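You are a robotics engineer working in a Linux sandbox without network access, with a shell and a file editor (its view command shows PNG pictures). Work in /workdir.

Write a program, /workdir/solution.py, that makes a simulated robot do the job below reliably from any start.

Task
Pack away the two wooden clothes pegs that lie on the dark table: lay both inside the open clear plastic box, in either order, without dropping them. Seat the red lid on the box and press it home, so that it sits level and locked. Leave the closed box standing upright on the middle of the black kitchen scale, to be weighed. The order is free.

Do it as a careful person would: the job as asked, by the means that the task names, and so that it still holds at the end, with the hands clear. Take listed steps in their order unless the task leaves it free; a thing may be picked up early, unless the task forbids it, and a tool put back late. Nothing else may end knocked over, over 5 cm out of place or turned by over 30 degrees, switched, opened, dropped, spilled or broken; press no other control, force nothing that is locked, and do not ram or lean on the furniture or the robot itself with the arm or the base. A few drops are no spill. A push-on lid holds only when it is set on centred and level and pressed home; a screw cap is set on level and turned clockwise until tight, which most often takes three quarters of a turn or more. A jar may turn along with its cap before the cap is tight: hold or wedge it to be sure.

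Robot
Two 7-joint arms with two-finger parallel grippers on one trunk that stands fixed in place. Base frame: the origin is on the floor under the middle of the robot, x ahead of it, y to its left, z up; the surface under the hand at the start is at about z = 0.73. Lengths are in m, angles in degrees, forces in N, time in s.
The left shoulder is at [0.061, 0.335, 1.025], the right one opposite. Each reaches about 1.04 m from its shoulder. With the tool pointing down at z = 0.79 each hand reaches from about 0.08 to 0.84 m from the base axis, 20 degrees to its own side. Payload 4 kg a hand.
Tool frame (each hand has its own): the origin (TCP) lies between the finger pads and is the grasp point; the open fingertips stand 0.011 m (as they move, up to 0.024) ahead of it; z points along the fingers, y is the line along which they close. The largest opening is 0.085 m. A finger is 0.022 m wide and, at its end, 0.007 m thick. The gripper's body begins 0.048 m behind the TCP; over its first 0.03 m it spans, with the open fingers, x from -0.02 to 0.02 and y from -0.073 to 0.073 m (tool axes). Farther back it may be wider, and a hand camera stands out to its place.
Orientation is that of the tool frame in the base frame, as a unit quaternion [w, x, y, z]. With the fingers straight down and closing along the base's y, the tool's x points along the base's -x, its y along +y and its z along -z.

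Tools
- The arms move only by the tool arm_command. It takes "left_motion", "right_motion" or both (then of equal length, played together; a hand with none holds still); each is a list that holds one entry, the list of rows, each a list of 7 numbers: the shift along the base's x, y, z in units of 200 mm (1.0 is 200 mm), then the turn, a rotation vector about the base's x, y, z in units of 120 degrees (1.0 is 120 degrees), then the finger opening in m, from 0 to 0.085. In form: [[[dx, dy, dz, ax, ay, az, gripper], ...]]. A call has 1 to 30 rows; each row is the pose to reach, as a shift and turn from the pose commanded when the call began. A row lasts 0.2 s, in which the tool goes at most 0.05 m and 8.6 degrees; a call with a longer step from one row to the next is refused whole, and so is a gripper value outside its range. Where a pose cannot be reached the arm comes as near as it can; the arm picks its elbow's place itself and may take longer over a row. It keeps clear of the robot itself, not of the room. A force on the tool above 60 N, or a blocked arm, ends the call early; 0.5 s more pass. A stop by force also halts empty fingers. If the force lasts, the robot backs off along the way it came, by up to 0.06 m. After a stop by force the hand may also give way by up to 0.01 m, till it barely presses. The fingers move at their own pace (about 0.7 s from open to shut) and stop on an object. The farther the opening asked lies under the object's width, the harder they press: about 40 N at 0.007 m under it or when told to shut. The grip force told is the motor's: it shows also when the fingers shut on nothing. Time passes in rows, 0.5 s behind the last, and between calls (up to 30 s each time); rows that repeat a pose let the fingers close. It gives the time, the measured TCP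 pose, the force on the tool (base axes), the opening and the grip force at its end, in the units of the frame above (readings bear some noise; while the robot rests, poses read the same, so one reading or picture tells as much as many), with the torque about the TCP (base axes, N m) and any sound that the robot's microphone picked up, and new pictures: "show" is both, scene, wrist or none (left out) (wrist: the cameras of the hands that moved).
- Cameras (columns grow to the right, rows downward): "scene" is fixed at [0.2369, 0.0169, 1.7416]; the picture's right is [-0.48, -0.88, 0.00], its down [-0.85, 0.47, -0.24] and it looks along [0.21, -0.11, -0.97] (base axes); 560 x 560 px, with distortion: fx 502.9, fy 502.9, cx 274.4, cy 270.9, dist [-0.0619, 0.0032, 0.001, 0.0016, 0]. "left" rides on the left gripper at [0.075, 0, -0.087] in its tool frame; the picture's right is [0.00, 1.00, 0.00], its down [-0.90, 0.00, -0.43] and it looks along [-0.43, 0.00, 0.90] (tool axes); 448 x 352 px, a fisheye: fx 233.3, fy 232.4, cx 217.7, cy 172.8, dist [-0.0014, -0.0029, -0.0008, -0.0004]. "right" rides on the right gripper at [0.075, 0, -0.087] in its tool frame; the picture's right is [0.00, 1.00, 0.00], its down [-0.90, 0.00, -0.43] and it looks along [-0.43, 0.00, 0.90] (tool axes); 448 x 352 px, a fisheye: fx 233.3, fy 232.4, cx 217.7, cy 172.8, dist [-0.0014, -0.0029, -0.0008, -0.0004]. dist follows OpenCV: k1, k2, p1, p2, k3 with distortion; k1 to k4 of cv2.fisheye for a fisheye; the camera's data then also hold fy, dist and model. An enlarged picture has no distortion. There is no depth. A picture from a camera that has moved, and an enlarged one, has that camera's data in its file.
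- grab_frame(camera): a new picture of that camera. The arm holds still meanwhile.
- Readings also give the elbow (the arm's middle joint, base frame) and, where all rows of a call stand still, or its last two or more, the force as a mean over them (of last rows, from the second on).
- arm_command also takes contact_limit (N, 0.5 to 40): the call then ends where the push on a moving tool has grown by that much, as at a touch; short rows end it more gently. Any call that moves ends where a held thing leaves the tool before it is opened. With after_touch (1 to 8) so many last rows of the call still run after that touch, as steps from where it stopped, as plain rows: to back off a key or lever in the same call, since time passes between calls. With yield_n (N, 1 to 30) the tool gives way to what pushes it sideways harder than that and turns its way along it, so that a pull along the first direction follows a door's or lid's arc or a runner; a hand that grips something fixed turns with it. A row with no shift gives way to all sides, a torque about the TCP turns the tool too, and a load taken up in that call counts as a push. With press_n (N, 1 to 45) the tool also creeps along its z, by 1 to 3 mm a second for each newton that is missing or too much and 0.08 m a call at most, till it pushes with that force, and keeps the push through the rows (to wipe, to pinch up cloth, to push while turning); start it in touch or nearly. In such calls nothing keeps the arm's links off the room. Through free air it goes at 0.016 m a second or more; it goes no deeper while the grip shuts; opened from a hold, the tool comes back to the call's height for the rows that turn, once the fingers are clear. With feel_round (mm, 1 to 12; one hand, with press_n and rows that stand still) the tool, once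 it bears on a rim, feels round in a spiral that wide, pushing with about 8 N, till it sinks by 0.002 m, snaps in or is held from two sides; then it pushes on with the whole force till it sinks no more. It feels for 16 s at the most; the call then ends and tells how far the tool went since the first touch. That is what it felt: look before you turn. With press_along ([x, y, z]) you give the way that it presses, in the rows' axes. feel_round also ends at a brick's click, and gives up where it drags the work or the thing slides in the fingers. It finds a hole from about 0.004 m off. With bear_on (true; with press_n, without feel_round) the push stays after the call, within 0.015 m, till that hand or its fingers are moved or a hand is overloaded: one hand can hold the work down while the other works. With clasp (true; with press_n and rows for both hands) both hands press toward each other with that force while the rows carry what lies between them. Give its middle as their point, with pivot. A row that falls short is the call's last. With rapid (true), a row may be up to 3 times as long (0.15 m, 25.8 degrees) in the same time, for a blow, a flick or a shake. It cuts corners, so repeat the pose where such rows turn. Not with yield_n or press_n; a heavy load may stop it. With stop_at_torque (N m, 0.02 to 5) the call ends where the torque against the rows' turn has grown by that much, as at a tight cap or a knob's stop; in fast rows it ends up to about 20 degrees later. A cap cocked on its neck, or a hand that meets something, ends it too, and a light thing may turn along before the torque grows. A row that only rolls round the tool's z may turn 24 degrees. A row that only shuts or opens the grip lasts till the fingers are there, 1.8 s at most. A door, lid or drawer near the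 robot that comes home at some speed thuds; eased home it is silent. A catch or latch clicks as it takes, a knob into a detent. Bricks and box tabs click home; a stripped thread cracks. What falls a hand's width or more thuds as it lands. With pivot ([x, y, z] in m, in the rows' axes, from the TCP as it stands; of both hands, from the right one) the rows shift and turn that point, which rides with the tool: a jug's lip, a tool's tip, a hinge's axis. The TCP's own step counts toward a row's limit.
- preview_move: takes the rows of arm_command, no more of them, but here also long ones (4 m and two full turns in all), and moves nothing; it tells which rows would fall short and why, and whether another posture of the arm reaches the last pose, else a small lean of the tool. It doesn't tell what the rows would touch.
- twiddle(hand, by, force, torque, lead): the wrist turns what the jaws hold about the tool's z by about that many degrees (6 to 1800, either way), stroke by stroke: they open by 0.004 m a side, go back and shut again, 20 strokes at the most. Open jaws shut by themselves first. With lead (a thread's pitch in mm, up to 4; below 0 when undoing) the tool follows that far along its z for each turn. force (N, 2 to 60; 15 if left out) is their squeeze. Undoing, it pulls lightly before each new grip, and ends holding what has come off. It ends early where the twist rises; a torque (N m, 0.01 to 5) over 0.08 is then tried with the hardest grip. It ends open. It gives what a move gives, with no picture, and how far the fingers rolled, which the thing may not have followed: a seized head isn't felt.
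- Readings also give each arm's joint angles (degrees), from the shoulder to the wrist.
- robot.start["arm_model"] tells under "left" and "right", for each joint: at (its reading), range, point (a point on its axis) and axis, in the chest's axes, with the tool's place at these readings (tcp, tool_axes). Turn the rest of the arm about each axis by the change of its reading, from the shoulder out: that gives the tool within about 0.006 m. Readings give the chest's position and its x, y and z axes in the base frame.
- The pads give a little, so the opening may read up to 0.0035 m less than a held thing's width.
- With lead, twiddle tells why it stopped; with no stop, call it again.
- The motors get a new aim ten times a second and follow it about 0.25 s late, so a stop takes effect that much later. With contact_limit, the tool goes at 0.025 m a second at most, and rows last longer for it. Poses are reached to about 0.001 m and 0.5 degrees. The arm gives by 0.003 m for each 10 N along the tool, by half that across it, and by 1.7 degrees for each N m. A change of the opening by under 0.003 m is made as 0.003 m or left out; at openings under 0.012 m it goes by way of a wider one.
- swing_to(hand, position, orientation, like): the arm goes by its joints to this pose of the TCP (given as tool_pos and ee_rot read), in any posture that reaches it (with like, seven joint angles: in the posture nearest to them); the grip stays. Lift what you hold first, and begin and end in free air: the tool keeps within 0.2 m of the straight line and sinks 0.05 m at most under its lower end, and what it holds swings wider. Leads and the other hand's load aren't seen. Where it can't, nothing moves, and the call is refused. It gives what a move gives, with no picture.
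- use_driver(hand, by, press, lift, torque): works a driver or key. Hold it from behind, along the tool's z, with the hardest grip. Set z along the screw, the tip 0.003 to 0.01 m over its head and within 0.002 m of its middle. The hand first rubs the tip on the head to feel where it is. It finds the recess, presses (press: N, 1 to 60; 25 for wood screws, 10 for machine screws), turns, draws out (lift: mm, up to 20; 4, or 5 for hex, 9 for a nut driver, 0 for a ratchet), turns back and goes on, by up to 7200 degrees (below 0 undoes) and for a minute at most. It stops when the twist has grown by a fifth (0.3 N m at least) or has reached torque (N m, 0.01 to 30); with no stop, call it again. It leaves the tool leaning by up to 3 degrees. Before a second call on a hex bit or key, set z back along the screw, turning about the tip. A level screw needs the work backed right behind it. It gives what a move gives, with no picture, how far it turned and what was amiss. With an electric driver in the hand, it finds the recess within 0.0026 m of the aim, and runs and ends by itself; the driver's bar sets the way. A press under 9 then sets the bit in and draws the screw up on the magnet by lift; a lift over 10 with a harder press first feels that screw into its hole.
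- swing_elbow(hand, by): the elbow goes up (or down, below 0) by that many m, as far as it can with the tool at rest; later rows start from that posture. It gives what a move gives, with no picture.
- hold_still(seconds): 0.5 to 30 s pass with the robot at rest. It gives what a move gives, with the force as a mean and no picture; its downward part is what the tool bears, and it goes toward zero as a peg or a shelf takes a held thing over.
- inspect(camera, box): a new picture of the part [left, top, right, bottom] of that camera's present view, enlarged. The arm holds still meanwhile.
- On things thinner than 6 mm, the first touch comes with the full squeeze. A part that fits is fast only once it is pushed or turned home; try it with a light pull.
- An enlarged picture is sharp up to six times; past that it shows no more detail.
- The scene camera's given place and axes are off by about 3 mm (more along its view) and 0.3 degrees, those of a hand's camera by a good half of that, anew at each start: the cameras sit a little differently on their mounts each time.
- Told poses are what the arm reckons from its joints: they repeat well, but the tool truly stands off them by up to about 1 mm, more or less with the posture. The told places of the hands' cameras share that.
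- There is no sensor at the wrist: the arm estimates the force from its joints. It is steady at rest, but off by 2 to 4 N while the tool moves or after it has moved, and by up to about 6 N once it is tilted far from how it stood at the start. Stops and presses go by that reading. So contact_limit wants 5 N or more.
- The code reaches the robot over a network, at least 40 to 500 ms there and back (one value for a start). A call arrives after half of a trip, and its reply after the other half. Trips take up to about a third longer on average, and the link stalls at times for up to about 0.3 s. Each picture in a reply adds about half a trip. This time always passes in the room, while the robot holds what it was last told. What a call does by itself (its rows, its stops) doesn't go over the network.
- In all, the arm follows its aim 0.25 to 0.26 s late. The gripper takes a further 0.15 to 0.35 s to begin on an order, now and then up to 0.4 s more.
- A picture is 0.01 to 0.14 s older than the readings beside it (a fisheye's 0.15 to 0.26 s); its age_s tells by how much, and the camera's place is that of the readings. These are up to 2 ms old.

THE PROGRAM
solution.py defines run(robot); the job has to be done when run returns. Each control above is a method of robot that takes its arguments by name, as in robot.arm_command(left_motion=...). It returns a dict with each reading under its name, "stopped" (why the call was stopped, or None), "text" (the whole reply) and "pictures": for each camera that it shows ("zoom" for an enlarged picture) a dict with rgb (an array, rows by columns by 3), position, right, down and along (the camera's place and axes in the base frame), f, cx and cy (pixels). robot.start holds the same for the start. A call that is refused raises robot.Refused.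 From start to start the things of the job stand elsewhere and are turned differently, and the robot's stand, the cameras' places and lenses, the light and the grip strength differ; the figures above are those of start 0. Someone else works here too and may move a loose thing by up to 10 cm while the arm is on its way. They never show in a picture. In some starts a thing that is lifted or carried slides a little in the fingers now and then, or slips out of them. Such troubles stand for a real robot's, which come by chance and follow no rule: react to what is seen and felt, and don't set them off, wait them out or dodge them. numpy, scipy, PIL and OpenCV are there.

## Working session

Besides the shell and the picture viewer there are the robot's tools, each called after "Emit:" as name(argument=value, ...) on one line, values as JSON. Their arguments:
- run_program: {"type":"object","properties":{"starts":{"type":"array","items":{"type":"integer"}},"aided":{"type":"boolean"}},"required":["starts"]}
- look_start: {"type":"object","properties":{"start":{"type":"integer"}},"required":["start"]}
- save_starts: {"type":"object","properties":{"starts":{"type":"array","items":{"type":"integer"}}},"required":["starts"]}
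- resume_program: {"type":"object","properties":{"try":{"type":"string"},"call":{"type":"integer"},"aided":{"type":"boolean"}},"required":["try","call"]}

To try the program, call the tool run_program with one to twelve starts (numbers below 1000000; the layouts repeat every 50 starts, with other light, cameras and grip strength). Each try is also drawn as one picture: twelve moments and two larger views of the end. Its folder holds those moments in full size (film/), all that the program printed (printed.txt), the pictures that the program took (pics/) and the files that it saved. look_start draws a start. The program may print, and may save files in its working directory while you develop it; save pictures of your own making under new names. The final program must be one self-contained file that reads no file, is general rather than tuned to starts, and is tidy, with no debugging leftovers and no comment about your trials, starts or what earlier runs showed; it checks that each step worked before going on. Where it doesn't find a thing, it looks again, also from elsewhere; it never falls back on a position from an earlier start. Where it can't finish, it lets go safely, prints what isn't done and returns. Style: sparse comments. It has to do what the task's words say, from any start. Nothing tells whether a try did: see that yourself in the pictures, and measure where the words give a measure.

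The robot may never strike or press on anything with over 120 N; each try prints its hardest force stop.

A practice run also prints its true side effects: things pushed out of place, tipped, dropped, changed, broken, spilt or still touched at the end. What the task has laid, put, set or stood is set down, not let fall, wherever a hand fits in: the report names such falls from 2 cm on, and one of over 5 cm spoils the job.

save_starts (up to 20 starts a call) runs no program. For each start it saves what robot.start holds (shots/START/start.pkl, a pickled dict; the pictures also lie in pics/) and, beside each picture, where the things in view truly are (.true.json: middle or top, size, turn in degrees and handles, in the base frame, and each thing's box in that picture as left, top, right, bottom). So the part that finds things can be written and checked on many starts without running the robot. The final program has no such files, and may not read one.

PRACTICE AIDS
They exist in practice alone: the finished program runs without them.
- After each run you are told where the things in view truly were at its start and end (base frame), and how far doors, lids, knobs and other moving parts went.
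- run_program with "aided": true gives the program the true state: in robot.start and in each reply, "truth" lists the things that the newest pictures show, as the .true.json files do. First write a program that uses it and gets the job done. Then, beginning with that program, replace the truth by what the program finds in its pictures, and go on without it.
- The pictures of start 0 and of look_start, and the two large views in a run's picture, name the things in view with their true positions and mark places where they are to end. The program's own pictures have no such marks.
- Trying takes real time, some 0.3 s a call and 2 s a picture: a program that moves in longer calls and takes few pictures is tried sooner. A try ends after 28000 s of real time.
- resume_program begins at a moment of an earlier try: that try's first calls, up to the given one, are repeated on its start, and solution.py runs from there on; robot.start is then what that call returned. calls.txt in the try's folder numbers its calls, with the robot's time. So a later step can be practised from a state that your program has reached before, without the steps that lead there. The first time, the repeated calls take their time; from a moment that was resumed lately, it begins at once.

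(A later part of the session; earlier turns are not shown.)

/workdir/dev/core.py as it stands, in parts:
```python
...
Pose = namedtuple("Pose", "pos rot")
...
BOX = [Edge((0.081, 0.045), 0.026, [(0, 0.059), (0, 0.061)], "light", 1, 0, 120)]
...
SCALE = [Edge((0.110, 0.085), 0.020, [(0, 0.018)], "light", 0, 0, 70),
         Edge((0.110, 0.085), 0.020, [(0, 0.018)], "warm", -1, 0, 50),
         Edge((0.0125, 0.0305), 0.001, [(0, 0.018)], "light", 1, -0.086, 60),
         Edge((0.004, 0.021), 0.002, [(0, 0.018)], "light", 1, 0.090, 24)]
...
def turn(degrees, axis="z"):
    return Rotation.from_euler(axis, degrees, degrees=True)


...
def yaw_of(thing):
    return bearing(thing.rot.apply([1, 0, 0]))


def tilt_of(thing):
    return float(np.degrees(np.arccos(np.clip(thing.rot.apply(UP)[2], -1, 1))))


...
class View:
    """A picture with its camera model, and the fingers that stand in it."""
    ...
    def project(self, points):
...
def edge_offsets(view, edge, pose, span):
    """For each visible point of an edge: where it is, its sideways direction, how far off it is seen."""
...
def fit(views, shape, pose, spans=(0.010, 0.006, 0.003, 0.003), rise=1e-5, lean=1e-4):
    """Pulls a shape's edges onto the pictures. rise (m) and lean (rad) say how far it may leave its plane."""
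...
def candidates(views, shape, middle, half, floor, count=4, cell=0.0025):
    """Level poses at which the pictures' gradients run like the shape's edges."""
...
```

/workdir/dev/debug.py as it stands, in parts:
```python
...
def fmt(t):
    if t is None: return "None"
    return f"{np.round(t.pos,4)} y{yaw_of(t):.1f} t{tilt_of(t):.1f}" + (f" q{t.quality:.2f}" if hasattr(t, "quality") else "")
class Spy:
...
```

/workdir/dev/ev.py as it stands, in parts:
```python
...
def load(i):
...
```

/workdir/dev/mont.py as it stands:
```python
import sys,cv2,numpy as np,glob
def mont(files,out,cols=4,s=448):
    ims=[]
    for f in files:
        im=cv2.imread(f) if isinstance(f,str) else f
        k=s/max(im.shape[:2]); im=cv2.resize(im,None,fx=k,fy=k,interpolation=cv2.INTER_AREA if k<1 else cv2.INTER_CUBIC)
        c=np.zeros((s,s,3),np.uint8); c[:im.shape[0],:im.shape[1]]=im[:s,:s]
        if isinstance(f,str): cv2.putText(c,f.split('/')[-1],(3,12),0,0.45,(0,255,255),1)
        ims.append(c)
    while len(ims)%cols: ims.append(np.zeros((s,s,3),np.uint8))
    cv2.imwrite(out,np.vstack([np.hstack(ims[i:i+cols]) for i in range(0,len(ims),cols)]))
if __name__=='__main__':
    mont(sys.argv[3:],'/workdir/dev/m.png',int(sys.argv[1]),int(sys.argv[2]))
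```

Emit:
run_program(starts=[0], aided=true)

```text
start 0: the program ran to its end; ended at 691 s after 289 calls; force stops 0; side effects: none; picture: runs/011_start0/film.png
truly, at the start (base frame, m): clothes peg middle [0.79, -0.014, 0.735], turned -171.0 degrees; kit box middle [0.385, -0.175, 0.76], turned -32.0 degrees; clothes peg middle [0.731, -0.175, 0.735], turned 109.0 degrees; kitchen scale pan top [0.372, 0.03, 0.748], turned -90.0 degrees; white spray button middle [0.562, -0.455, 0.839], slid to -0.0 (shut 0.0, open 0.005); white spray head middle [0.562, -0.455, 0.807], turned 70.0 degrees; blue spray button middle [0.474, 0.35, 0.837], slid to -0.0 (shut 0.0, open 0.005); blue spray head middle [0.474, 0.35, 0.805], turned 0.0 degrees; kitchen scale middle [0.354, 0.03, 0.739], turned -90.0 degrees; green spray button middle [0.584, 0.37, 0.839], slid to -0.0 (shut 0.0, open 0.005); green spray head middle [0.584, 0.37, 0.807], turned -120.0 degrees; pink spray button middle [0.632, -0.482, 0.837], slid to -0.0 (shut 0.0, open 0.005); pink spray head middle [0.632, -0.482, 0.805], turned -140.0 degrees; white-topped spray bottle middle [0.562, -0.455, 0.777], turned 70.0 degrees; blue-topped spray bottle middle [0.474, 0.35, 0.776], turned 0.0 degrees; dip tube of the white head middle [0.562, -0.451, 0.756], turned to -0.1 degrees (shut -32.0, open 32.0)
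truly, at the end (base frame, m): clothes peg middle [0.341, 0.03, 0.757], turned -135.0 degrees; kit box middle [0.358, 0.027, 0.778], turned 178.0 degrees; clothes peg middle [0.379, 0.028, 0.757], turned -134.0 degrees; kitchen scale pan top [0.372, 0.03, 0.748], turned -90.0 degrees; lid middle [0.358, 0.027, 0.807], turned 178.0 degrees; kitchen scale middle [0.354, 0.03, 0.739], turned -90.0 degrees; kitchen scale tare button middle [0.268, -0.025, 0.749], slid to -0.0 (shut 0.0, open 0.002); white spray button middle [0.562, -0.455, 0.839], slid to -0.0 (shut 0.0, open 0.005); white spray head middle [0.562, -0.455, 0.807], turned 70.0 degrees; blue spray button middle [0.474, 0.35, 0.837], slid to -0.0 (shut 0.0, open 0.005); blue spray head middle [0.474, 0.35, 0.805], turned 0.0 degrees; white-topped spray bottle middle [0.562, -0.455, 0.777], turned 70.0 degrees; blue-topped spray bottle middle [0.474, 0.35, 0.776], turned 0.0 degrees; dip tube of the white head middle [0.562, -0.451, 0.756], turned to -0.1 degrees (shut -32.0, open 32.0); pink spray button middle [0.632, -0.482, 0.837], slid to -0.0 (shut 0.0, open 0.005); pink spray head middle [0.632, -0.482, 0.805], turned -140.0 degrees
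truly, parts that move: white spray button slides from 0 (shut) to 5 (open) mm: -0 at the start, -0 to -0 on the way, -0 at the end; blue spray button slides from 0 (shut) to 5 (open) mm: -0 at the start, -0 to -0 on the way, -0 at the end; green spray button slides from 0 (shut) to 5 (open) mm: -0 at the start, -0 to -0 on the way, -0 at the end; pink spray button slides from 0 (shut) to 5 (open) mm: -0 at the start, -0 to -0 on the way, -0 at the end; dip tube of the white head turns from -32 (shut) to 32 (open) degrees: -0.1 at the start, -0.1 to -0.1 on the way, -0.1 at the end; purple spray button slides from 0 (shut) to 5 (open) mm: -0 at the start, -0 to -0 on the way, -0 at the end; kitchen scale tare button slides from 0 (shut) to 2 (open) mm: -0 at the start, -0 to -0 on the way, -0 at the end; dip tube of the green head turns from -32 (shut) to 32 (open) degrees: -0.1 at the start, -0.1 to -0.1 on the way, -0.1 at the end
Setback: a thing is not where it was
Setback: a thing is not where it was
Setback: a thing is not where it was
Setback: the left hand met something
Not done.
```

```bash
cd /workdir/runs/011_start0 && grep -v "^  #" log.txt | grep -v "from \[" | tr -s ' ' | cut -c1-230 | awk '!/TRUE/ || $0!=last {print} /TRUE/{last=$0}'
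```

```text
 TRUE peg[0.79, -0.014, 0.735] y-171.0 t0 box[0.385, -0.175, 0.76] y-32.0 t0 peg[0.731, -0.175, 0.735] y109.0 t0 lid[0.31, 0.23, 0.738] y180.0 t0
 stock v3 miss=None scale [0.349 0.0304 0.73 ] y0.1 t0.0 q0.75 box [ 0.3803 -0.1743 0.73 ] y148.8 t0.0 q1.00 lid [0.3045 0.2304 0.73 ] y0.3 t0.0 q1.00 pegs ['[ 0.7825 -0.0132 0.73 ] y9.4 t0.0 q0.81', '[ 0.7257 -0.171 0.73 ] y-70.7
STEP place_box
 plan right cost 0.82 hold [0. 0.0425 0.061 ] [ 180. 0. -175.] open 0.04 goal [0.367 0.0304 0.748 ] y-179.9 t0.0
 TRUE peg[0.79, -0.014, 0.735] y-171.0 t0 box[0.385, -0.175, 0.76] y-32.0 t0 peg[0.731, -0.175, 0.735] y109.0 t0
 -> [ 0.3867 -0.1736 0.7293] y147.7 t4.0 q0.96
 => [ 0.3851 -0.1771 0.73 ] y147.4 t0.0 q0.95
 -> [ 0.3864 -0.1768 0.7313] y147.2 t1.4 q0.93
 => [ 0.3855 -0.1773 0.73 ] y147.4 t0.0 q0.86
 -> [ 0.3863 -0.1765 0.7311] y147.1 t1.4 q0.85
 => [ 0.3854 -0.1775 0.73 ] y147.1 t0.0 q0.58
 TRUE peg[0.79, -0.014, 0.735] y-171.0 t0 box[0.367, 0.03, 0.794] y0.0 t1 peg[0.731, -0.175, 0.735] y109.0 t0 lid[0.31, 0.23, 0.738] y180.0 t0
 -> [0.3679 0.028 0.7655] y179.8 t0.5 q0.75
 -> [0.353 0.0477 0.73 ] y-88.6 t0.0 q0.38
 TRUE peg[0.79, -0.014, 0.735] y-171.0 t0 box[0.355, 0.031, 0.778] y-88.0 t0 peg[0.731, -0.175, 0.735] y109.0 t0 lid[0.31, 0.23, 0.738] y180.0 t0
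 stock v8 miss=None scale [0.3491 0.0302 0.73 ] y-0.0 t0.0 q0.76 box [0.3503 0.0316 0.748 ] y91.5 t0.0 q0.76 lid [0.3046 0.2303 0.73 ] y0.4 t0.0 q1.00 pegs ['[ 0.7822 -0.0132 0.73 ] y9.5 t0.0 q0.83', '[ 0.7255 -0.1707 0.73 ] y-70.
STEP place_box
 plan left cost 0.70 hold [0. 0.0425 0.061 ] [ 180. 0. -175.] open 0.04 goal [0.3671 0.0302 0.748 ] y180.0 t0.0
 -> [0.3536 0.0315 0.7496] y91.6 t0.3 q1.00
 => [0.3544 0.0316 0.748 ] y91.7 t0.0 q1.00
 -> [0.355 0.0314 0.7489] y91.6 t1.3 q1.00
 => [0.3538 0.0313 0.748 ] y91.8 t0.0 q0.96
 -> [0.354 0.0317 0.7498] y91.7 t0.7 q0.88
 => [0.3534 0.0313 0.748 ] y91.8 t0.0 q0.68
 TRUE peg[0.79, -0.014, 0.735] y-171.0 t0 box[0.367, 0.029, 0.794] y0.0 t2 peg[0.731, -0.175, 0.735] y109.0 t0 lid[0.31, 0.23, 0.738] y180.0 t0
 -> [0.3669 0.0279 0.7657] y179.7 t0.8 q0.75
 -> [0.3569 0.0467 0.73 ] y88.9 t0.0 q0.37
 TRUE peg[0.79, -0.014, 0.735] y-171.0 t0 box[0.356, 0.064, 0.778] y89.0 t0 peg[0.731, -0.175, 0.735] y109.0 t0 lid[0.31, 0.23, 0.738] y180.0 t0
 stock v13 miss=the box scale [0.349 0.0301 0.73 ] y-0.0 t0.0 q0.78 box [0.4168 0.121 0.73 ] y-2.0 t0.0 q0.53 lid [0.3046 0.2303 0.73 ] y0.2 t0.0 q1.00 pegs ['[ 0.7822 -0.0132 0.73 ] y9.5 t0.0 q0.83', '[ 0.7255 -0.1707 0.73 ] y-70
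 stock v14 miss=None scale [0.349 0.0301 0.73 ] y-0.0 t0.0 q0.78 box [0.3557 0.0637 0.748 ] y89.3 t0.0 q1.00 lid [0.3046 0.2303 0.73 ] y0.2 t0.0 q1.00 pegs ['[ 0.7821 -0.0133 0.73 ] y9.3 t0.0 q0.81', '[ 0.7255 -0.1707 0.73 ] y-71.
STEP place_box
 plan left cost 0.74 hold [0. 0.0425 0.061 ] [ 180. 0. -175.] open 0.04 goal [0.367 0.0301 0.748 ] y180.0 t0.0
 -> [0.3557 0.0647 0.7494] y89.3 t0.6 q0.99
 => [0.3555 0.0644 0.748 ] y89.1 t0.0 q0.99
 -> [0.3567 0.0643 0.7489] y89.3 t1.8 q1.00
 => [0.355 0.0644 0.748 ] y89.4 t0.0 q0.80
 -> [0.3552 0.0649 0.7499] y89.3 t0.5 q0.88
 => [0.3549 0.0645 0.748 ] y89.4 t0.0 q0.71
 TRUE peg[0.79, -0.014, 0.735] y-171.0 t0 box[0.368, 0.028, 0.794] y180.0 t1 peg[0.731, -0.175, 0.735] y109.0 t0 lid[0.31, 0.23, 0.738] y180.0 t0
 -> [0.3674 0.0273 0.7657] y179.6 t0.8 q0.75
 -> [0.3386 0.0287 0.73 ] y-0.1 t0.0 q0.38
 TRUE peg[0.79, -0.014, 0.735] y-171.0 t0 box[0.357, 0.029, 0.778] y-180.0 t0 peg[0.731, -0.175, 0.735] y109.0 t0 lid[0.31, 0.23, 0.738] y180.0 t0
 stock v19 miss=the box scale [0.3494 0.0297 0.73 ] y-0.3 t0.0 q0.68 box [0.7683 0.1449 0.73 ] y4.5 t0.0 q0.53 lid [0.3046 0.2304 0.73 ] y0.4 t0.0 q1.00 pegs ['[ 0.7821 -0.0133 0.73 ] y9.3 t0.0 q0.81', '[ 0.7255 -0.1707 0.73 ] y-7
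 stock v20 miss=None scale [0.3539 0.0293 0.73 ] y0.2 t0.0 q0.78 box [0.3568 0.0286 0.748 ] y0.4 t0.0 q0.82 lid [0.3046 0.2304 0.73 ] y0.4 t0.0 q1.00 pegs ['[ 0.7821 -0.0132 0.73 ] y9.4 t0.0 q0.83', '[ 0.7258 -0.1714 0.73 ] y-70.8
STEP place_box
 plan left cost 0.16 hold [0. 0.0425 0.061 ] [ 0. 0. 175.] open 0.04 goal [0.3719 0.0294 0.748 ] y0.2 t0.0
 -> [0.3573 0.0301 0.7498] y0.2 t0.9 q0.99
 => [0.3567 0.0289 0.748 ] y0.2 t0.0 q1.00
 -> [0.357 0.0281 0.7491] y0.0 t0.9 q0.95
 => [0.3573 0.0288 0.748 ] y-0.1 t0.0 q0.94
 -> [0.357 0.0292 0.7503] y0.1 t0.1 q0.81
 => [0.3573 0.029 0.748 ] y-0.2 t0.0 q0.60
 TRUE peg[0.79, -0.014, 0.735] y-171.0 t0 box[0.372, 0.03, 0.794] y-180.0 t1 peg[0.731, -0.175, 0.735] y109.0 t0 lid[0.31, 0.23, 0.738] y180.0 t0
 -> [0.3715 0.0305 0.7658] y0.1 t1.2 q0.75
SETBACK <run_path>.Setback: a thing is not where it was
 TRUE peg[0.79, -0.014, 0.735] y-171.0 t0 box[0.357, 0.028, 0.778] y180.0 t0 peg[0.731, -0.175, 0.735] y109.0 t0 lid[0.31, 0.23, 0.738] y180.0 t0
 stock v25 miss=the box scale [0.3493 0.03 0.73 ] y-0.2 t0.0 q0.65 box [0.4044 0.1233 0.73 ] y3.5 t0.0 q0.52 lid [0.3045 0.2303 0.73 ] y0.3 t0.0 q1.00 pegs ['[ 0.7821 -0.0132 0.73 ] y9.4 t0.0 q0.83', '[ 0.7258 -0.1714 0.73 ] y-70.
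 stock v26 miss=None scale [0.3534 0.0295 0.73 ] y0.3 t0.0 q0.82 box [0.3562 0.0272 0.748 ] y0.2 t0.0 q0.81 lid [0.3045 0.2303 0.73 ] y0.3 t0.0 q1.00 pegs ['[ 0.7821 -0.0132 0.73 ] y9.3 t0.0 q0.79', '[ 0.7256 -0.1709 0.73 ] y-71.0
STEP place_box
 plan right cost 0.21 hold [-0. -0.0425 0.061 ] [ -0. 0. -175.] open 0.04 goal [0.3714 0.0296 0.748 ] y0.3 t0.0
 -> [0.3589 0.0256 0.7504] y-0.6 t0.5 q0.90
 => [0.3584 0.0261 0.748 ] y-0.2 t0.0 q0.90
 -> [0.3582 0.0263 0.7505] y-0.6 t0.6 q0.96
 => [0.3586 0.0258 0.748 ] y-0.3 t0.0 q0.66
 -> [0.358 0.026 0.7507] y-0.6 t0.3 q0.81
 => [0.3584 0.0258 0.748 ] y-0.5 t0.0 q0.56
 TRUE peg[0.79, -0.014, 0.735] y-171.0 t0 box[0.37, 0.029, 0.793] y-180.0 t2 peg[0.731, -0.175, 0.735] y109.0 t0 lid[0.31, 0.23, 0.738] y180.0 t0
 -> [0.3715 0.0264 0.765 ] y-0.3 t0.7 q0.75
SETBACK <run_path>.Setback: a thing is not where it was
 TRUE peg[0.79, -0.014, 0.735] y-171.0 t0 box[0.358, 0.026, 0.778] y180.0 t0 peg[0.731, -0.175, 0.735] y109.0 t0 lid[0.31, 0.23, 0.738] y180.0 t0
 stock v31 miss=the box scale [0.3494 0.0301 0.73 ] y-0.0 t0.0 q0.65 box [0.7681 0.1451 0.73 ] y4.4 t0.0 q0.51 lid [0.3045 0.2303 0.73 ] y0.3 t0.0 q1.00 pegs ['[ 0.7821 -0.0132 0.73 ] y9.3 t0.0 q0.79', '[ 0.7256 -0.1709 0.73 ] y-7
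 stock v32 miss=None scale [0.3538 0.0295 0.73 ] y-0.3 t0.0 q0.76 box [0.3576 0.0251 0.748 ] y0.2 t0.0 q0.82 lid [0.3045 0.2303 0.73 ] y0.3 t0.0 q1.00 pegs ['[ 0.7821 -0.0132 0.73 ] y9.5 t0.0 q0.79', '[ 0.7258 -0.1714 0.73 ] y-70.
STEP pack_peg
 plan right cost 3.52 hold [-0.0041 0. 0.0281] [ 0. -20. 180.] open 0.04 goal None
 -> [ 0.7886 -0.0172 0.73 ] y8.4 t0.0 q0.81
 -> [ 0.7882 -0.0169 0.73 ] y9.1 t0.0 q0.90
 -> [ 0.7914 -0.0167 0.73 ] y9.1 t0.0 q0.88
 TRUE peg[0.642, 0.002, 0.735] y-164.0 t0 box[0.358, 0.026, 0.778] y180.0 t0 peg[0.731, -0.175, 0.735] y109.0 t0 lid[0.31, 0.23, 0.738] y180.0 t0
 stock v36 miss=the box scale [0.3493 0.0301 0.73 ] y-0.0 t0.0 q0.66 box [0.7689 0.145 0.73 ] y4.5 t0.0 q0.56 lid [0.3046 0.2303 0.73 ] y0.3 t0.0 q1.00 pegs ['[ 0.7821 -0.0132 0.73 ] y9.5 t0.0 q0.79', '[ 0.7258 -0.1714 0.73 ] y-70
 stock v37 miss=None scale [0.3529 0.0292 0.73 ] y0.2 t0.0 q0.80 box [0.3577 0.025 0.748 ] y0.1 t0.0 q0.81 lid [0.3046 0.2303 0.73 ] y0.3 t0.0 q1.00 pegs ['[0.6342 0.0024 0.73 ] y15.8 t0.0 q0.85', '[ 0.7256 -0.1709 0.73 ] y-70.8 t
STEP pack_peg
 plan right cost 0.34 hold [0. 0. 0.0257] [ 0. 0. 180.] open 0.04 goal [0.3577 0.025 0.748 ] y0.1 t0.0 q0.81
 -> [ 0.6413 -0.0003 0.73 ] y15.0 t0.0 q0.88
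 -> [ 0.639 -0.0012 0.73 ] y15.9 t0.0 q0.93
 -> [ 0.6387 -0.0012 0.73 ] y15.6 t0.0 q0.82
 TRUE peg[0.342, 0.029, 0.834] y-132.0 t0 box[0.358, 0.026, 0.778] y180.0 t0 peg[0.731, -0.175, 0.735] y109.0 t0 lid[0.31, 0.23, 0.738] y180.0 t0
 -> [0.3597 0.0251 0.7504] y-0.4 t0.3 q1.00
 => [0.3608 0.0245 0.748 ] y-0.6 t0.0 q0.93
 TRUE peg[0.346, 0.027, 0.757] y-133.0 t0 box[0.358, 0.025, 0.778] y179.0 t0 peg[0.731, -0.175, 0.735] y109.0 t0 lid[0.31, 0.23, 0.738] y180.0 t0
 -> [0.3584 0.0251 0.7496] y-1.5 t1.9 q0.89
 => [0.3594 0.0244 0.748 ] y-1.6 t0.0 q0.90
 wood v42 0.0008709999999999999
 stock v43 miss=the box scale [0.3493 0.0296 0.73 ] y-0.4 t0.0 q0.64 box [0.802 0.1843 0.73 ] y91.6 t0.0 q0.51 lid [0.3045 0.2303 0.73 ] y0.3 t0.0 q1.00 pegs ['[0.6342 0.0024 0.73 ] y15.8 t0.0 q0.85', '[ 0.7256 -0.1709 0.73 ] y-70
 stock v44 miss=None scale [0.3542 0.0295 0.73 ] y0.0 t0.0 q0.69 box [0.3577 0.0243 0.748 ] y179.1 t0.0 q0.81 lid [0.3045 0.2303 0.73 ] y0.3 t0.0 q1.00 pegs ['[ 0.7256 -0.1709 0.73 ] y-71.0 t0.0 q0.79'] packed 1
STEP place_box
 plan left cost 0.16 hold [-0. -0.0425 0.061 ] [180. 0. 175.] open 0.04 goal [0.3722 0.0295 0.748 ] y-180.0 t0.0
 -> [0.3581 0.0258 0.7498] y178.9 t0.8 q0.93
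 => [0.3577 0.0248 0.748 ] y178.9 t0.0 q0.95
 -> [0.358 0.0248 0.7501] y178.9 t0.2 q0.95
 => [0.3583 0.0244 0.748 ] y178.6 t0.0 q0.91
 -> [0.3579 0.0248 0.7501] y178.9 t0.3 q0.82
 => [0.3582 0.0244 0.748 ] y178.5 t0.0 q0.69
 TRUE peg[0.36, 0.033, 0.773] y-133.0 t1 box[0.372, 0.03, 0.794] y180.0 t1 peg[0.731, -0.175, 0.735] y109.0 t0 lid[0.31, 0.23, 0.738] y180.0 t0
 -> [0.372 0.0303 0.766 ] y179.7 t0.9 q0.74
SETBACK <run_path>.Setback: a thing is not where it was
 TRUE peg[0.346, 0.027, 0.757] y-134.0 t0 box[0.359, 0.025, 0.778] y179.0 t0 peg[0.731, -0.175, 0.735] y109.0 t0 lid[0.31, 0.23, 0.738] y180.0 t0
 stock v49 miss=None scale [0.349 0.0298 0.73 ] y-0.2 t0.0 q0.67 box [0.3532 0.0248 0.748 ] y-1.1 t0.0 q0.78 lid [0.3046 0.2303 0.73 ] y0.3 t0.0 q1.00 pegs ['[ 0.7255 -0.1707 0.73 ] y-70.5 t0.0 q0.80'] packed 1
STEP pack_peg
 plan right cost 0.82 hold [0. 0. 0.0257] [ 0. 0. 180.] open 0.04 goal [0.3532 0.0248 0.748 ] y-1.1 t0.0 q0.78
 TRUE peg[0.346, 0.027, 0.757] y-134.0 t0 box[0.359, 0.025, 0.778] y179.0 t0 peg[0.731, -0.175, 0.735] y109.0 t0
 -> [ 0.7303 -0.1761 0.73 ] y-71.3 t0.0 q0.43
 -> [ 0.7289 -0.1745 0.73 ] y-71.2 t0.0 q0.79
 -> [ 0.7286 -0.1734 0.73 ] y-71.1 t0.0 q0.79
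 TRUE peg[0.346, 0.027, 0.757] y-134.0 t0 box[0.359, 0.025, 0.778] y179.0 t0 peg[0.372, 0.027, 0.833] y-133.0 t1 lid[0.31, 0.23, 0.738] y180.0 t0
 -> [0.3607 0.0236 0.7494] y-1.6 t0.2 q0.90
 => [0.3609 0.0236 0.748 ] y-1.7 t0.0 q0.90
 TRUE peg[0.342, 0.03, 0.757] y-136.0 t0 box[0.359, 0.026, 0.778] y177.0 t0 peg[0.38, 0.027, 0.757] y-135.0 t0 lid[0.31, 0.23, 0.738] y180.0 t0
 -> [0.3595 0.0258 0.7493] y-3.1 t0.7 q0.90
 => [0.36 0.0255 0.748 ] y-3.2 t0.0 q0.90
 wood v54 0.001625
 stock v55 miss=the box scale [0.3491 0.0299 0.73 ] y-0.3 t0.0 q0.67 box [0.3784 0.1257 0.73 ] y-1.2 t0.0 q0.57 lid [0.3046 0.2304 0.73 ] y0.3 t0.0 q1.00 pegs ['[ 0.7255 -0.1707 0.73 ] y-70.5 t0.0 q0.80'] packed 2
 stock v56 miss=None scale [0.354 0.03 0.73 ] y0.1 t0.0 q0.71 box [0.3584 0.0252 0.748 ] y177.6 t0.0 q0.82 lid [0.3046 0.2304 0.73 ] y0.3 t0.0 q1.00 pegs [] packed 2
STEP seat_lid
 plan left cost 1.34 hold [-0. -0.043 0.0375] [ -0. 0. 180.] open 0.035 goal [0.3584 0.0252 0.8 ] y-2.4 t0.0
 -> [0.3107 0.2295 0.7326] y-0.1 t0.9 q1.00
 => [0.3108 0.23 0.73 ] y-0.0 t0.0 q0.98
 -> [0.3108 0.2298 0.7317] y-0.0 t0.2 q1.00
 => [0.3109 0.23 0.73 ] y0.3 t0.0 q0.99
 -> [0.3105 0.2292 0.7325] y-0.2 t0.6 q0.97
 => [0.3108 0.2293 0.73 ] y0.2 t0.0 q0.83
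 TRUE peg[0.342, 0.03, 0.757] y-136.0 t0 box[0.359, 0.026, 0.778] y177.0 t0 peg[0.38, 0.027, 0.757] y-135.0 t0 lid[0.362, 0.133, 0.83] y178.0 t0
 -> [0.3626 0.132 0.8237] y-2.5 t0.1 q0.78
 -> [0.3591 0.0258 0.7499] y177.1 t0.2 q0.86
 => [0.359 0.0243 0.748 ] y177.8 t0.0 q0.88
 TRUE peg[0.341, 0.031, 0.757] y-135.0 t0 box[0.358, 0.028, 0.778] y177.0 t0 peg[0.379, 0.029, 0.757] y-135.0 t0
 stock v61 miss=the scale scale [0.7887 0.2131 0.73 ] y94.0 t0.0 q0.38 box [0.359 0.0243 0.748 ] y177.8 t0.0 q0.88 lid [0.3046 0.2304 0.73 ] y0.3 t0.0 q1.00 pegs [] packed 2
 TRUE peg[0.341, 0.031, 0.757] y-135.0 t0 box[0.358, 0.028, 0.778] y177.0 t0 peg[0.379, 0.029, 0.757] y-135.0 t0 lid[0.358, 0.028, 0.809] y178.0 t0
 stock v62 miss=the scale scale [0.8196 0.192 0.73 ] y-170.6 t0.0 q0.36 box [0.359 0.0243 0.748 ] y177.8 t0.0 q0.88 lid [0.3046 0.2304 0.73 ] y0.3 t0.0 q1.00 pegs [] packed 2
 TRUE peg[0.341, 0.031, 0.757] y-135.0 t0 box[0.358, 0.028, 0.778] y177.0 t0 peg[0.379, 0.029, 0.757] y-135.0 t0
 stock v63 miss=the scale scale [0.7798 0.1874 0.73 ] y-176.4 t0.0 q0.42 box [0.359 0.0243 0.748 ] y177.8 t0.0 q0.88 lid [0.3046 0.2304 0.73 ] y0.3 t0.0 q1.00 pegs [] packed 2
 TRUE peg[0.341, 0.031, 0.757] y-135.0 t0 box[0.358, 0.028, 0.778] y177.0 t0 peg[0.379, 0.029, 0.757] y-135.0 t0 lid[0.358, 0.028, 0.809] y178.0 t0
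 stock v64 miss=the scale scale [0.7798 0.1874 0.73 ] y-176.4 t0.0 q0.42 box [0.359 0.0243 0.748 ] y177.8 t0.0 q0.88 lid [0.3046 0.2304 0.73 ] y0.3 t0.0 q1.00 pegs [] packed 2
 TRUE box[0.358, 0.028, 0.778] y177.0 t0 lid[0.358, 0.028, 0.809] y178.0 t0
 stock v65 miss=the scale scale [0.7798 0.1874 0.73 ] y-176.4 t0.0 q0.42 box [0.359 0.0243 0.748 ] y177.8 t0.0 q0.88 lid [0.3046 0.2304 0.73 ] y0.3 t0.0 q1.00 pegs [] packed 2
 TRUE
 stock v66 miss=None scale [0.7972 0.209 0.73 ] y92.1 t0.0 q0.55 box [0.3573 0.0457 0.73 ] y176.8 t0.0 lid [0.3573 0.0457 0.782 ] y176.8 t0.0 q0.77 pegs [] packed 2
STEP press_lid
 TRUE lid[0.358, 0.028, 0.809] y178.0 t0
 -> [0.3584 0.0341 0.7775] y177.7 t1.7 q0.80
 TRUE
 stock v68 miss=the scale scale [0.7755 0.187 0.73 ] y-175.9 t0.0 q0.37 box [0.3573 0.0457 0.73 ] y176.8 t0.0 lid [0.3584 0.0341 0.7775] y177.7 t1.7 q0.80 pegs [] packed 2
 TRUE lid[0.358, 0.027, 0.807] y178.0 t0
 stock v69 miss=the scale scale [0.7879 0.2128 0.73 ] y94.5 t0.0 q0.36 box [0.3573 0.0457 0.73 ] y176.8 t0.0 lid [0.3584 0.0341 0.7775] y177.7 t1.7 q0.80 pegs [] packed 2
 TRUE
 stock v70 miss=the scale scale [0.7755 0.187 0.73 ] y-175.9 t0.0 q0.37 box [0.3573 0.0457 0.73 ] y176.8 t0.0 lid [0.3584 0.0341 0.7775] y177.7 t1.7 q0.80 pegs [] packed 2
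 TRUE lid[0.358, 0.027, 0.807] y178.0 t0
 stock v71 miss=the scale scale [0.797 0.2095 0.73 ] y94.2 t0.0 q0.39 box [0.3573 0.0457 0.73 ] y176.8 t0.0 lid [0.3584 0.0341 0.7775] y177.7 t1.7 q0.80 pegs [] packed 2
 TRUE box[0.358, 0.027, 0.778] y177.0 t0 lid[0.358, 0.027, 0.807] y178.0 t0
 stock v72 miss=the scale scale [0.797 0.2095 0.73 ] y94.2 t0.0 q0.39 box [0.3573 0.0457 0.73 ] y176.8 t0.0 lid [0.3584 0.0341 0.7775] y177.7 t1.7 q0.80 pegs [] packed 2
 TRUE
 stock v73 miss=None scale [0.798 0.208 0.73 ] y91.6 t0.0 q0.54 box [0.3594 0.0436 0.73 ] y175.0 t0.0 lid [0.3594 0.0436 0.782 ] y175.0 t0.0 q0.85 pegs [] packed 2
STEP place_box
 plan left cost 0.98 hold [0. 0.0425 0.061 ] [ 180. 0. -175.] open 0.04 goal [0.7975 0.226 0.748 ] y91.6 t0.0
 TRUE lid[0.358, 0.027, 0.807] y178.0 t0
 -> [0.3574 0.045 0.7309] y178.3 t2.3 q0.88
 => [0.3585 0.0434 0.73 ] y178.5 t0.0 q0.83
SETBACK <run_path>.Setback: the left hand met something
cpu 153.999343817
```

View /workdir/runs/011_start0/film.png

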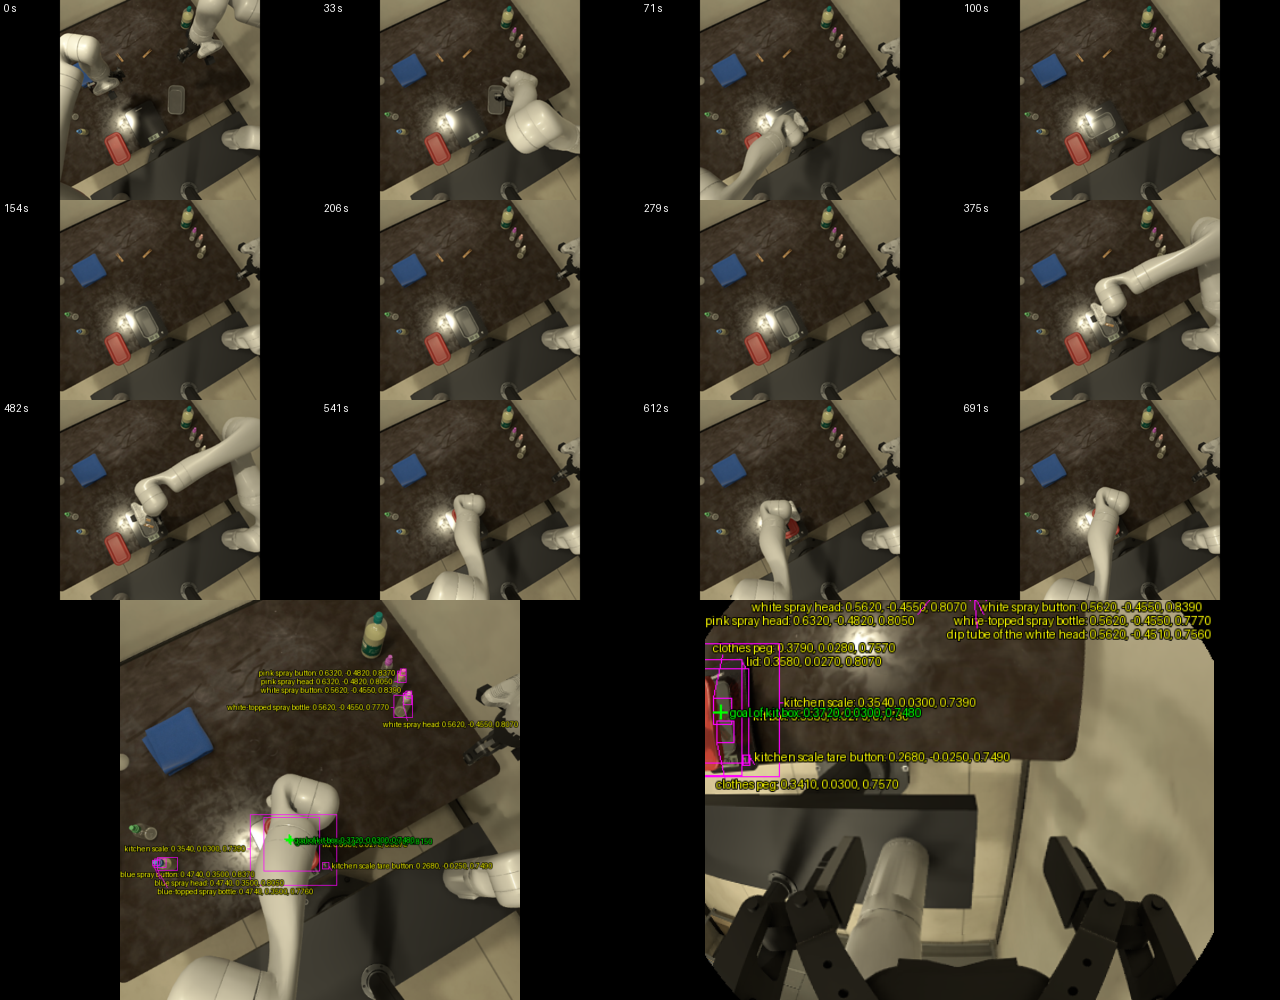

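```bash
cd /workdir/dev && cat > lv.py <<'E'
import pickle,sys,glob
from core import *
from mont import mont
np.set_printoptions(precision=4,suppress=True,linewidth=200)
def rundir(r): return glob.glob(f'/workdir/runs/{int(r):03d}_*')[0]
def lv(r,n):
    p,t,o,T=pickle.load(open(f'{rundir(r)}/v{int(n):02d}.pkl','rb'))
    v=View(p,None if t is None else Pose(t[0],Rotation.from_quat(t[1])),o); v.T=T; v.n=n
    return v
def fmt(t): return f"{np.round(t.pos,4)} y{yaw_of(t):.1f} t{tilt_of(t):.1f}" + (f" q{t.quality:.2f}" if hasattr(t, "quality") else "")
def draw(v,shape=None,pose=None,k=2,im=None):
    if im is None: im=cv2.resize(v.rgb.astype(np.uint8)[...,::-1],None,fx=k,fy=k,interpolation=cv2.INTER_CUBIC)
    for e in shape or []:
        p,a,o,s=edge_offsets(v,e,pose,0.003)[:4]
        for q,oo,ss in zip((v.project(p)+.5)*k-.5,o,s): cv2.circle(im,tuple(int(round(c)) for c in q),1,(0,255,0) if ss and abs(oo)<0.0015 else (0,0,255),-1)
    return im
if __name__=='__main__':
    ims=[]
    for a in sys.argv[3:]:
        r,ns=a.split(':')
        for n in ns.split(','):
            im=draw(lv(r,n)); cv2.putText(im,f'{r}:{n}',(5,30),0,1,(0,255,255),2); ims.append(im)
    mont(ims,'/workdir/dev/m.png',int(sys.argv[1]),int(sys.argv[2]))
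E
python3 lv.py 3 500 11:7,19,61,62,54,60; grep -n "^  #" ../runs/011_start0/log.txt | sed -n '/#2[0-4][0-9] /p' | cut -d: -f2- | tr -s ' ' | cut -c1-150 | sed -n '1,32p'
```

```text
 #202 t459.1 r n3 [0.7292, -0.1748, 0.7561] [-71.2 -0.3 -0.4] F[3 1 1] w0.0121 J[ 3 74 -37 40 37 74 -98]
 #203 t463.8 r n20 [0.3708, 0.0244, 0.8531] [47.0 -0.1 0.4] F[ 2 -1 -2] w0.0121 J[ 12 53 -65 96 52 66 -45]
 #206 t466.8 r n2 [0.3788, 0.0227, 0.8432] [46.3 0.1 -0.0] F[ 2 0 -1] w0.0121 J[ 12 54 -64 96 53 66 -45]
 #207 t471.4 r n19 [0.3787, 0.0229, 0.7863] [46.4 0.2 -0.2] F[ 3 -2 -1] w0.0121 J[ 14 58 -60 98 58 60 -49]
 #208 t474.2 r n15 [0.3788, 0.0239, 0.7783] [46.3 -0.1 0.4] F[2 0 0] w0.0121 J[ 14 59 -59 98 59 59 -49] stopped in row 11 (right hand): the force on t
 #209 t476.1 r n3 [0.3788, 0.0239, 0.7782] [46.3 -0.1 0.4] F[ 2 0 -1] w0.0168 J[ 14 59 -59 98 59 59 -49]
 #210 t477.7 r n4 [0.3788, 0.0234, 0.8488] [46.3 0.0 0.4] F[ 2 0 -2] w0.0172 J[ 12 54 -64 95 52 66 -44]
 #211 t480.4 r n10 [0.3595, -0.0267, 0.9295] [88.1 -0.1 -0.1] F[ 2 0 -5] w0.085 J[ 1 50 -82 99 51 78 -5]
 #214 t485.9 r n14 [0.2992, -0.4198, 1.0498] [-0.0 -0.1 -0.1] F[ 2 -1 -3] w0.085 J[ -92 39 -118 110 34 90 -32]
 #216 t495.3 l n13 [0.4195, 0.1201, 1.0001] [0.2 9.9 0.3] F[-1 0 0] w0.0269 J[ 64 13 36 104 -3 57 -28]
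 #219 t506.8 l n7 [0.3047, 0.189, 0.8778] [0.3 0.1 -0.2] F[0 0 1] w0.0347 J[ 59 13 35 131 -13 39 -15]
 #222 t512.5 l n16 [0.3112, 0.1865, 0.8016] [0.2 -0.5 0.1] F[ 0 -2 1] w0.0347 J[ 48 26 24 135 -27 24 -1]
 #225 t517.0 l n10 [0.3105, 0.1873, 0.7735] [-0.1 -0.0 0.2] F[-1 -1 0] w0.0347 J[ 43 31 17 136 -31 17 3]
 #226 t520.0 l n16 [0.3107, 0.1865, 0.7653] [-0.1 -0.0 0.2] F[ 0 -1 2] w0.0347 J[ 41 32 15 136 -32 15 3] stopped in row 10 (left hand): the force on t
 #227 t520.9 l n1 [0.3109, 0.1866, 0.7666] [-0.1 0.1 0.2] F[ 0 -1 1] w0.0347 J[ 41 32 15 136 -32 15 3]
 #230 t524.6 l n3 [0.311, 0.1867, 0.7671] [0.5 0.1 0.2] F[1 0 1] w0.0121 J[ 42 32 16 136 -32 15 3]
 #231 t527.5 l n11 [0.361, 0.0898, 0.859] [-2.5 0.1 -0.1] F[ 0 0 -1] w0.0121 J[ 59 26 28 115 -18 43 -17]
 #234 t531.2 l n6 [0.3579, -0.0173, 0.8551] [-2.5 0.1 -0.1] F[-1 -1 0] w0.0121 J[ 68 34 28 101 -20 49 -28]
 #235 t536.3 l n22 [0.3576, -0.0159, 0.8415] [-1.9 0.1 1.7] F[ 0 -2 1] w0.0121 J[ 69 36 29 101 -20 49 -29]
 #236 t537.2 l n1 [0.3578, -0.0148, 0.8394] [-2.3 0.1 -0.1] F[-1 -1 1] w0.0121 J[ 67 36 28 102 -22 47 -27]
 #237 t538.9 l n12 [0.358, -0.0147, 0.8381] [-2.4 0.2 -0.2] F[0 0 0] w0.0121 J[ 67 36 27 103 -22 46 -27] stopped in row 5 (left hand): the force on th
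 #238 t540.7 l n3 [0.3578, -0.0149, 0.8383] [-2.4 0.2 -0.2] F[ 0 -1 0] w0.032 J[ 67 36 27 103 -22 46 -27]
 #239 t542.2 l n4 [0.3581, -0.0149, 0.9086] [-2.4 0.4 -0.3] F[-1 -1 0] w0.032 J[ 69 29 30 98 -17 57 -31]
 #240 t546.1 l n16 [0.2994, 0.5005, 1.0497] [-0.1 0.1 0.3] F[0 0 0] w0.032 J[ 51 -14 73 109 14 76 18]
 #242 t553.5 l n13 [0.4206, 0.1197, 0.9999] [0.0 9.8 -0.3] F[0 0 0] w0.032 J[ 64 13 38 104 -4 57 -26]
 #245 t561.9 l n11 [0.7602, 0.1196, 0.9994] [0.2 34.9 0.0] F[-1 0 -2] w0.032 J[ 39 41 33 70 -16 40 -10]
 #248 t570.6 l n9 [0.6198, -0.0798, 0.9998] [-0.1 20.1 0.5] F[ 0 1 -1] w0.032 J[ 56 48 36 51 -15 71 -31]
```

View /workdir/dev/m.png

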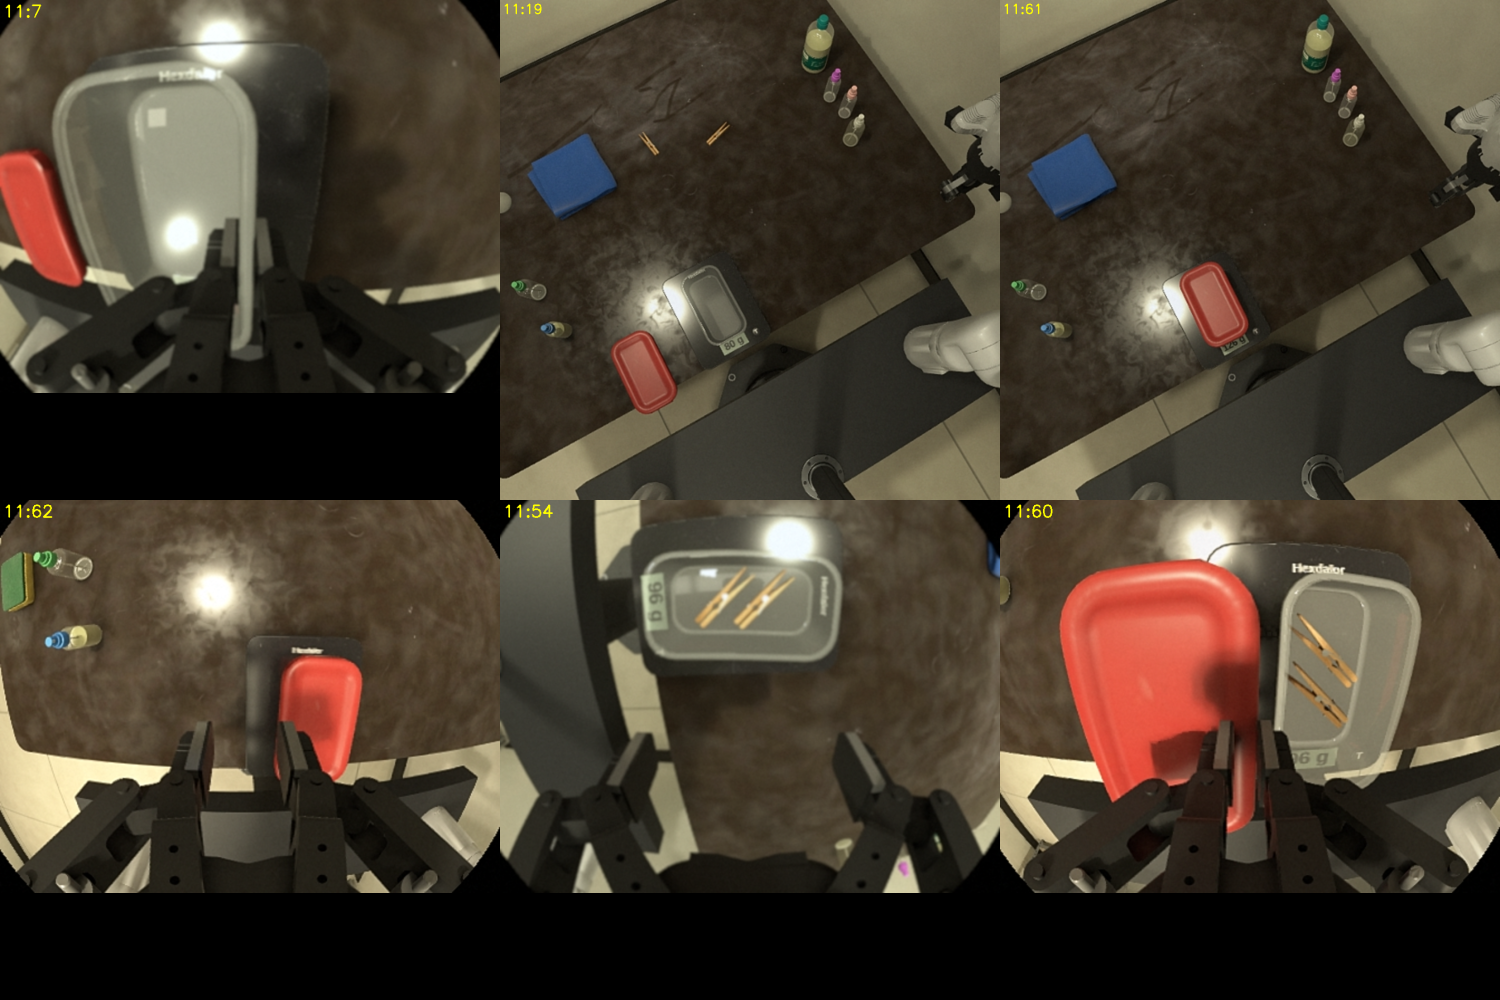

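```bash
cd /workdir/dev && cat > t.py <<'E'
from lv import *
sc=np.array([0.349,0.03,0.73])
for n in (13,19,43):
    v=lv(11,n)
    print(n,'prior',fmt(fit([v],BOX,Pose(np.array([0.352,0.064 if n==13 else 0.028,0.748]),turn(90 if n==13 else 0)))))
    for c in candidates([v],BOX,sc,(0.13,0.13),0.748,8): print('   ',fmt(c),'->',fmt(fit([v],BOX,c)))
for n in (61,62,7):
    v=lv(11,n)
    print(n,'prior',fmt(fit([v],SCALE,Pose(sc,turn(0)))))
    for c in candidates([v],SCALE,sc,(0.13,0.13),0.73,2): print('   ',fmt(c),'->',fmt(fit([v],SCALE,c)))
E
python3 t.py | tr -s ' '
```

```text
13 prior [0.3515 0.0647 0.748 ] y88.8 t0.0 q0.68
 [0.389 0.12 0.748] y176.0 t0.0 -> [0.3888 0.1215 0.748 ] y176.7 t0.0 q0.47
 [0.414 0.12 0.748] y0.0 t0.0 -> [0.4118 0.1206 0.748 ] y-3.0 t0.0 q0.50
 [0.414 0.155 0.748] y76.0 t0.0 -> [0.4155 0.1604 0.748 ] y79.0 t0.0 q0.39
 [0.359 0.115 0.748] y8.0 t0.0 -> [0.3574 0.1167 0.748 ] y7.1 t0.0 q0.41
 [0.394 0.085 0.748] y84.0 t0.0 -> [0.3931 0.0856 0.748 ] y82.9 t0.0 q0.27
 [0.349 0.065 0.748] y92.0 t0.0 -> [0.3517 0.0647 0.748 ] y88.9 t0.0 q0.67
 [0.384 0.145 0.748] y44.0 t0.0 -> [0.3853 0.1436 0.748 ] y44.9 t0.0 q0.41
 [0.369 0.09 0.748] y44.0 t0.0 -> [0.3699 0.0905 0.748 ] y44.2 t0.0 q0.37
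19 prior [0.3515 0.0297 0.748 ] y0.4 t0.0 q0.72
 [0.354 0.115 0.748] y4.0 t0.0 -> [0.3543 0.1143 0.748 ] y0.1 t0.0 q0.54
 [0.399 0.12 0.748] y8.0 t0.0 -> [0.4002 0.1206 0.748 ] y5.2 t0.0 q0.56
 [0.424 0.12 0.748] y176.0 t0.0 -> [0.4275 0.1196 0.748 ] y179.1 t0.0 q0.52
 [0.414 0.155 0.748] y76.0 t0.0 -> [0.4142 0.1512 0.748 ] y76.0 t0.0 q0.42
 [0.354 0.03 0.748] y0.0 t0.0 -> [0.3514 0.0295 0.748 ] y0.6 t0.0 q0.73
 [0.394 0.065 0.748] y84.0 t0.0 -> [0.3918 0.0666 0.748 ] y85.2 t0.0 q0.36
 [0.329 0.03 0.748] y176.0 t0.0 -> [0.331 0.0295 0.748 ] y180.0 t0.0 q0.60
 [0.394 0.09 0.748] y88.0 t0.0 -> [0.3928 0.0853 0.748 ] y83.1 t0.0 q0.30
43 prior [0.3526 0.0251 0.748 ] y-0.5 t0.0 q0.73
 [0.409 0.12 0.748] y176.0 t0.0 -> [0.4105 0.1203 0.748 ] y175.0 t0.0 q0.53
 [0.359 0.115 0.748] y8.0 t0.0 -> [0.358 0.1161 0.748 ] y7.4 t0.0 q0.50
 [0.384 0.12 0.748] y176.0 t0.0 -> [0.3847 0.1173 0.748 ] y173.3 t0.0 q0.42
 [0.399 0.145 0.748] y76.0 t0.0 -> [0.4006 0.142 0.748 ] y75.8 t0.0 q0.35
 [0.354 0.025 0.748] y0.0 t0.0 -> [0.3524 0.0252 0.748 ] y-0.6 t0.0 q0.74
 [0.394 0.07 0.748] y92.0 t0.0 -> [0.3974 0.072 0.748 ] y91.8 t0.0 q0.53
 [0.329 0.025 0.748] y176.0 t0.0 -> [0.3308 0.0254 0.748 ] y179.3 t0.0 q0.60
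 [0.434 0.12 0.748] y0.0 t0.0 -> [0.4331 0.12 0.748 ] y-0.3 t0.0 q0.36
61 prior [0.3493 0.029 0.73 ] y-0.7 t0.0 q0.58
 [0.349 0.03 0.73 ] y0.0 t0.0 -> [0.3493 0.029 0.73 ] y-0.7 t0.0 q0.58
 [0.399 0.07 0.73 ] y-108.0 t0.0 -> [0.3997 0.07 0.73 ] y-108.2 t0.0 q0.25
62 prior [0.3533 0.0288 0.73 ] y0.3 t0.0 q0.75
 [0.354 0.03 0.73 ] y0.0 t0.0 -> [0.3533 0.0288 0.73 ] y0.3 t0.0 q0.74
 [0.384 0.045 0.73 ] y84.0 t0.0 -> [0.3792 0.0418 0.73 ] y89.3 t0.0 q0.37
7 prior [0.3558 0.0267 0.73 ] y-0.3 t0.0 q0.47
 [0.339 0.07 0.73 ] y-176.0 t0.0 -> [0.3373 0.0712 0.73 ] y-177.1 t0.0 q0.29
 [0.369 0.065 0.73 ] y-92.0 t0.0 -> [0.3702 0.0667 0.73 ] y-90.0 t0.0 q0.26
```

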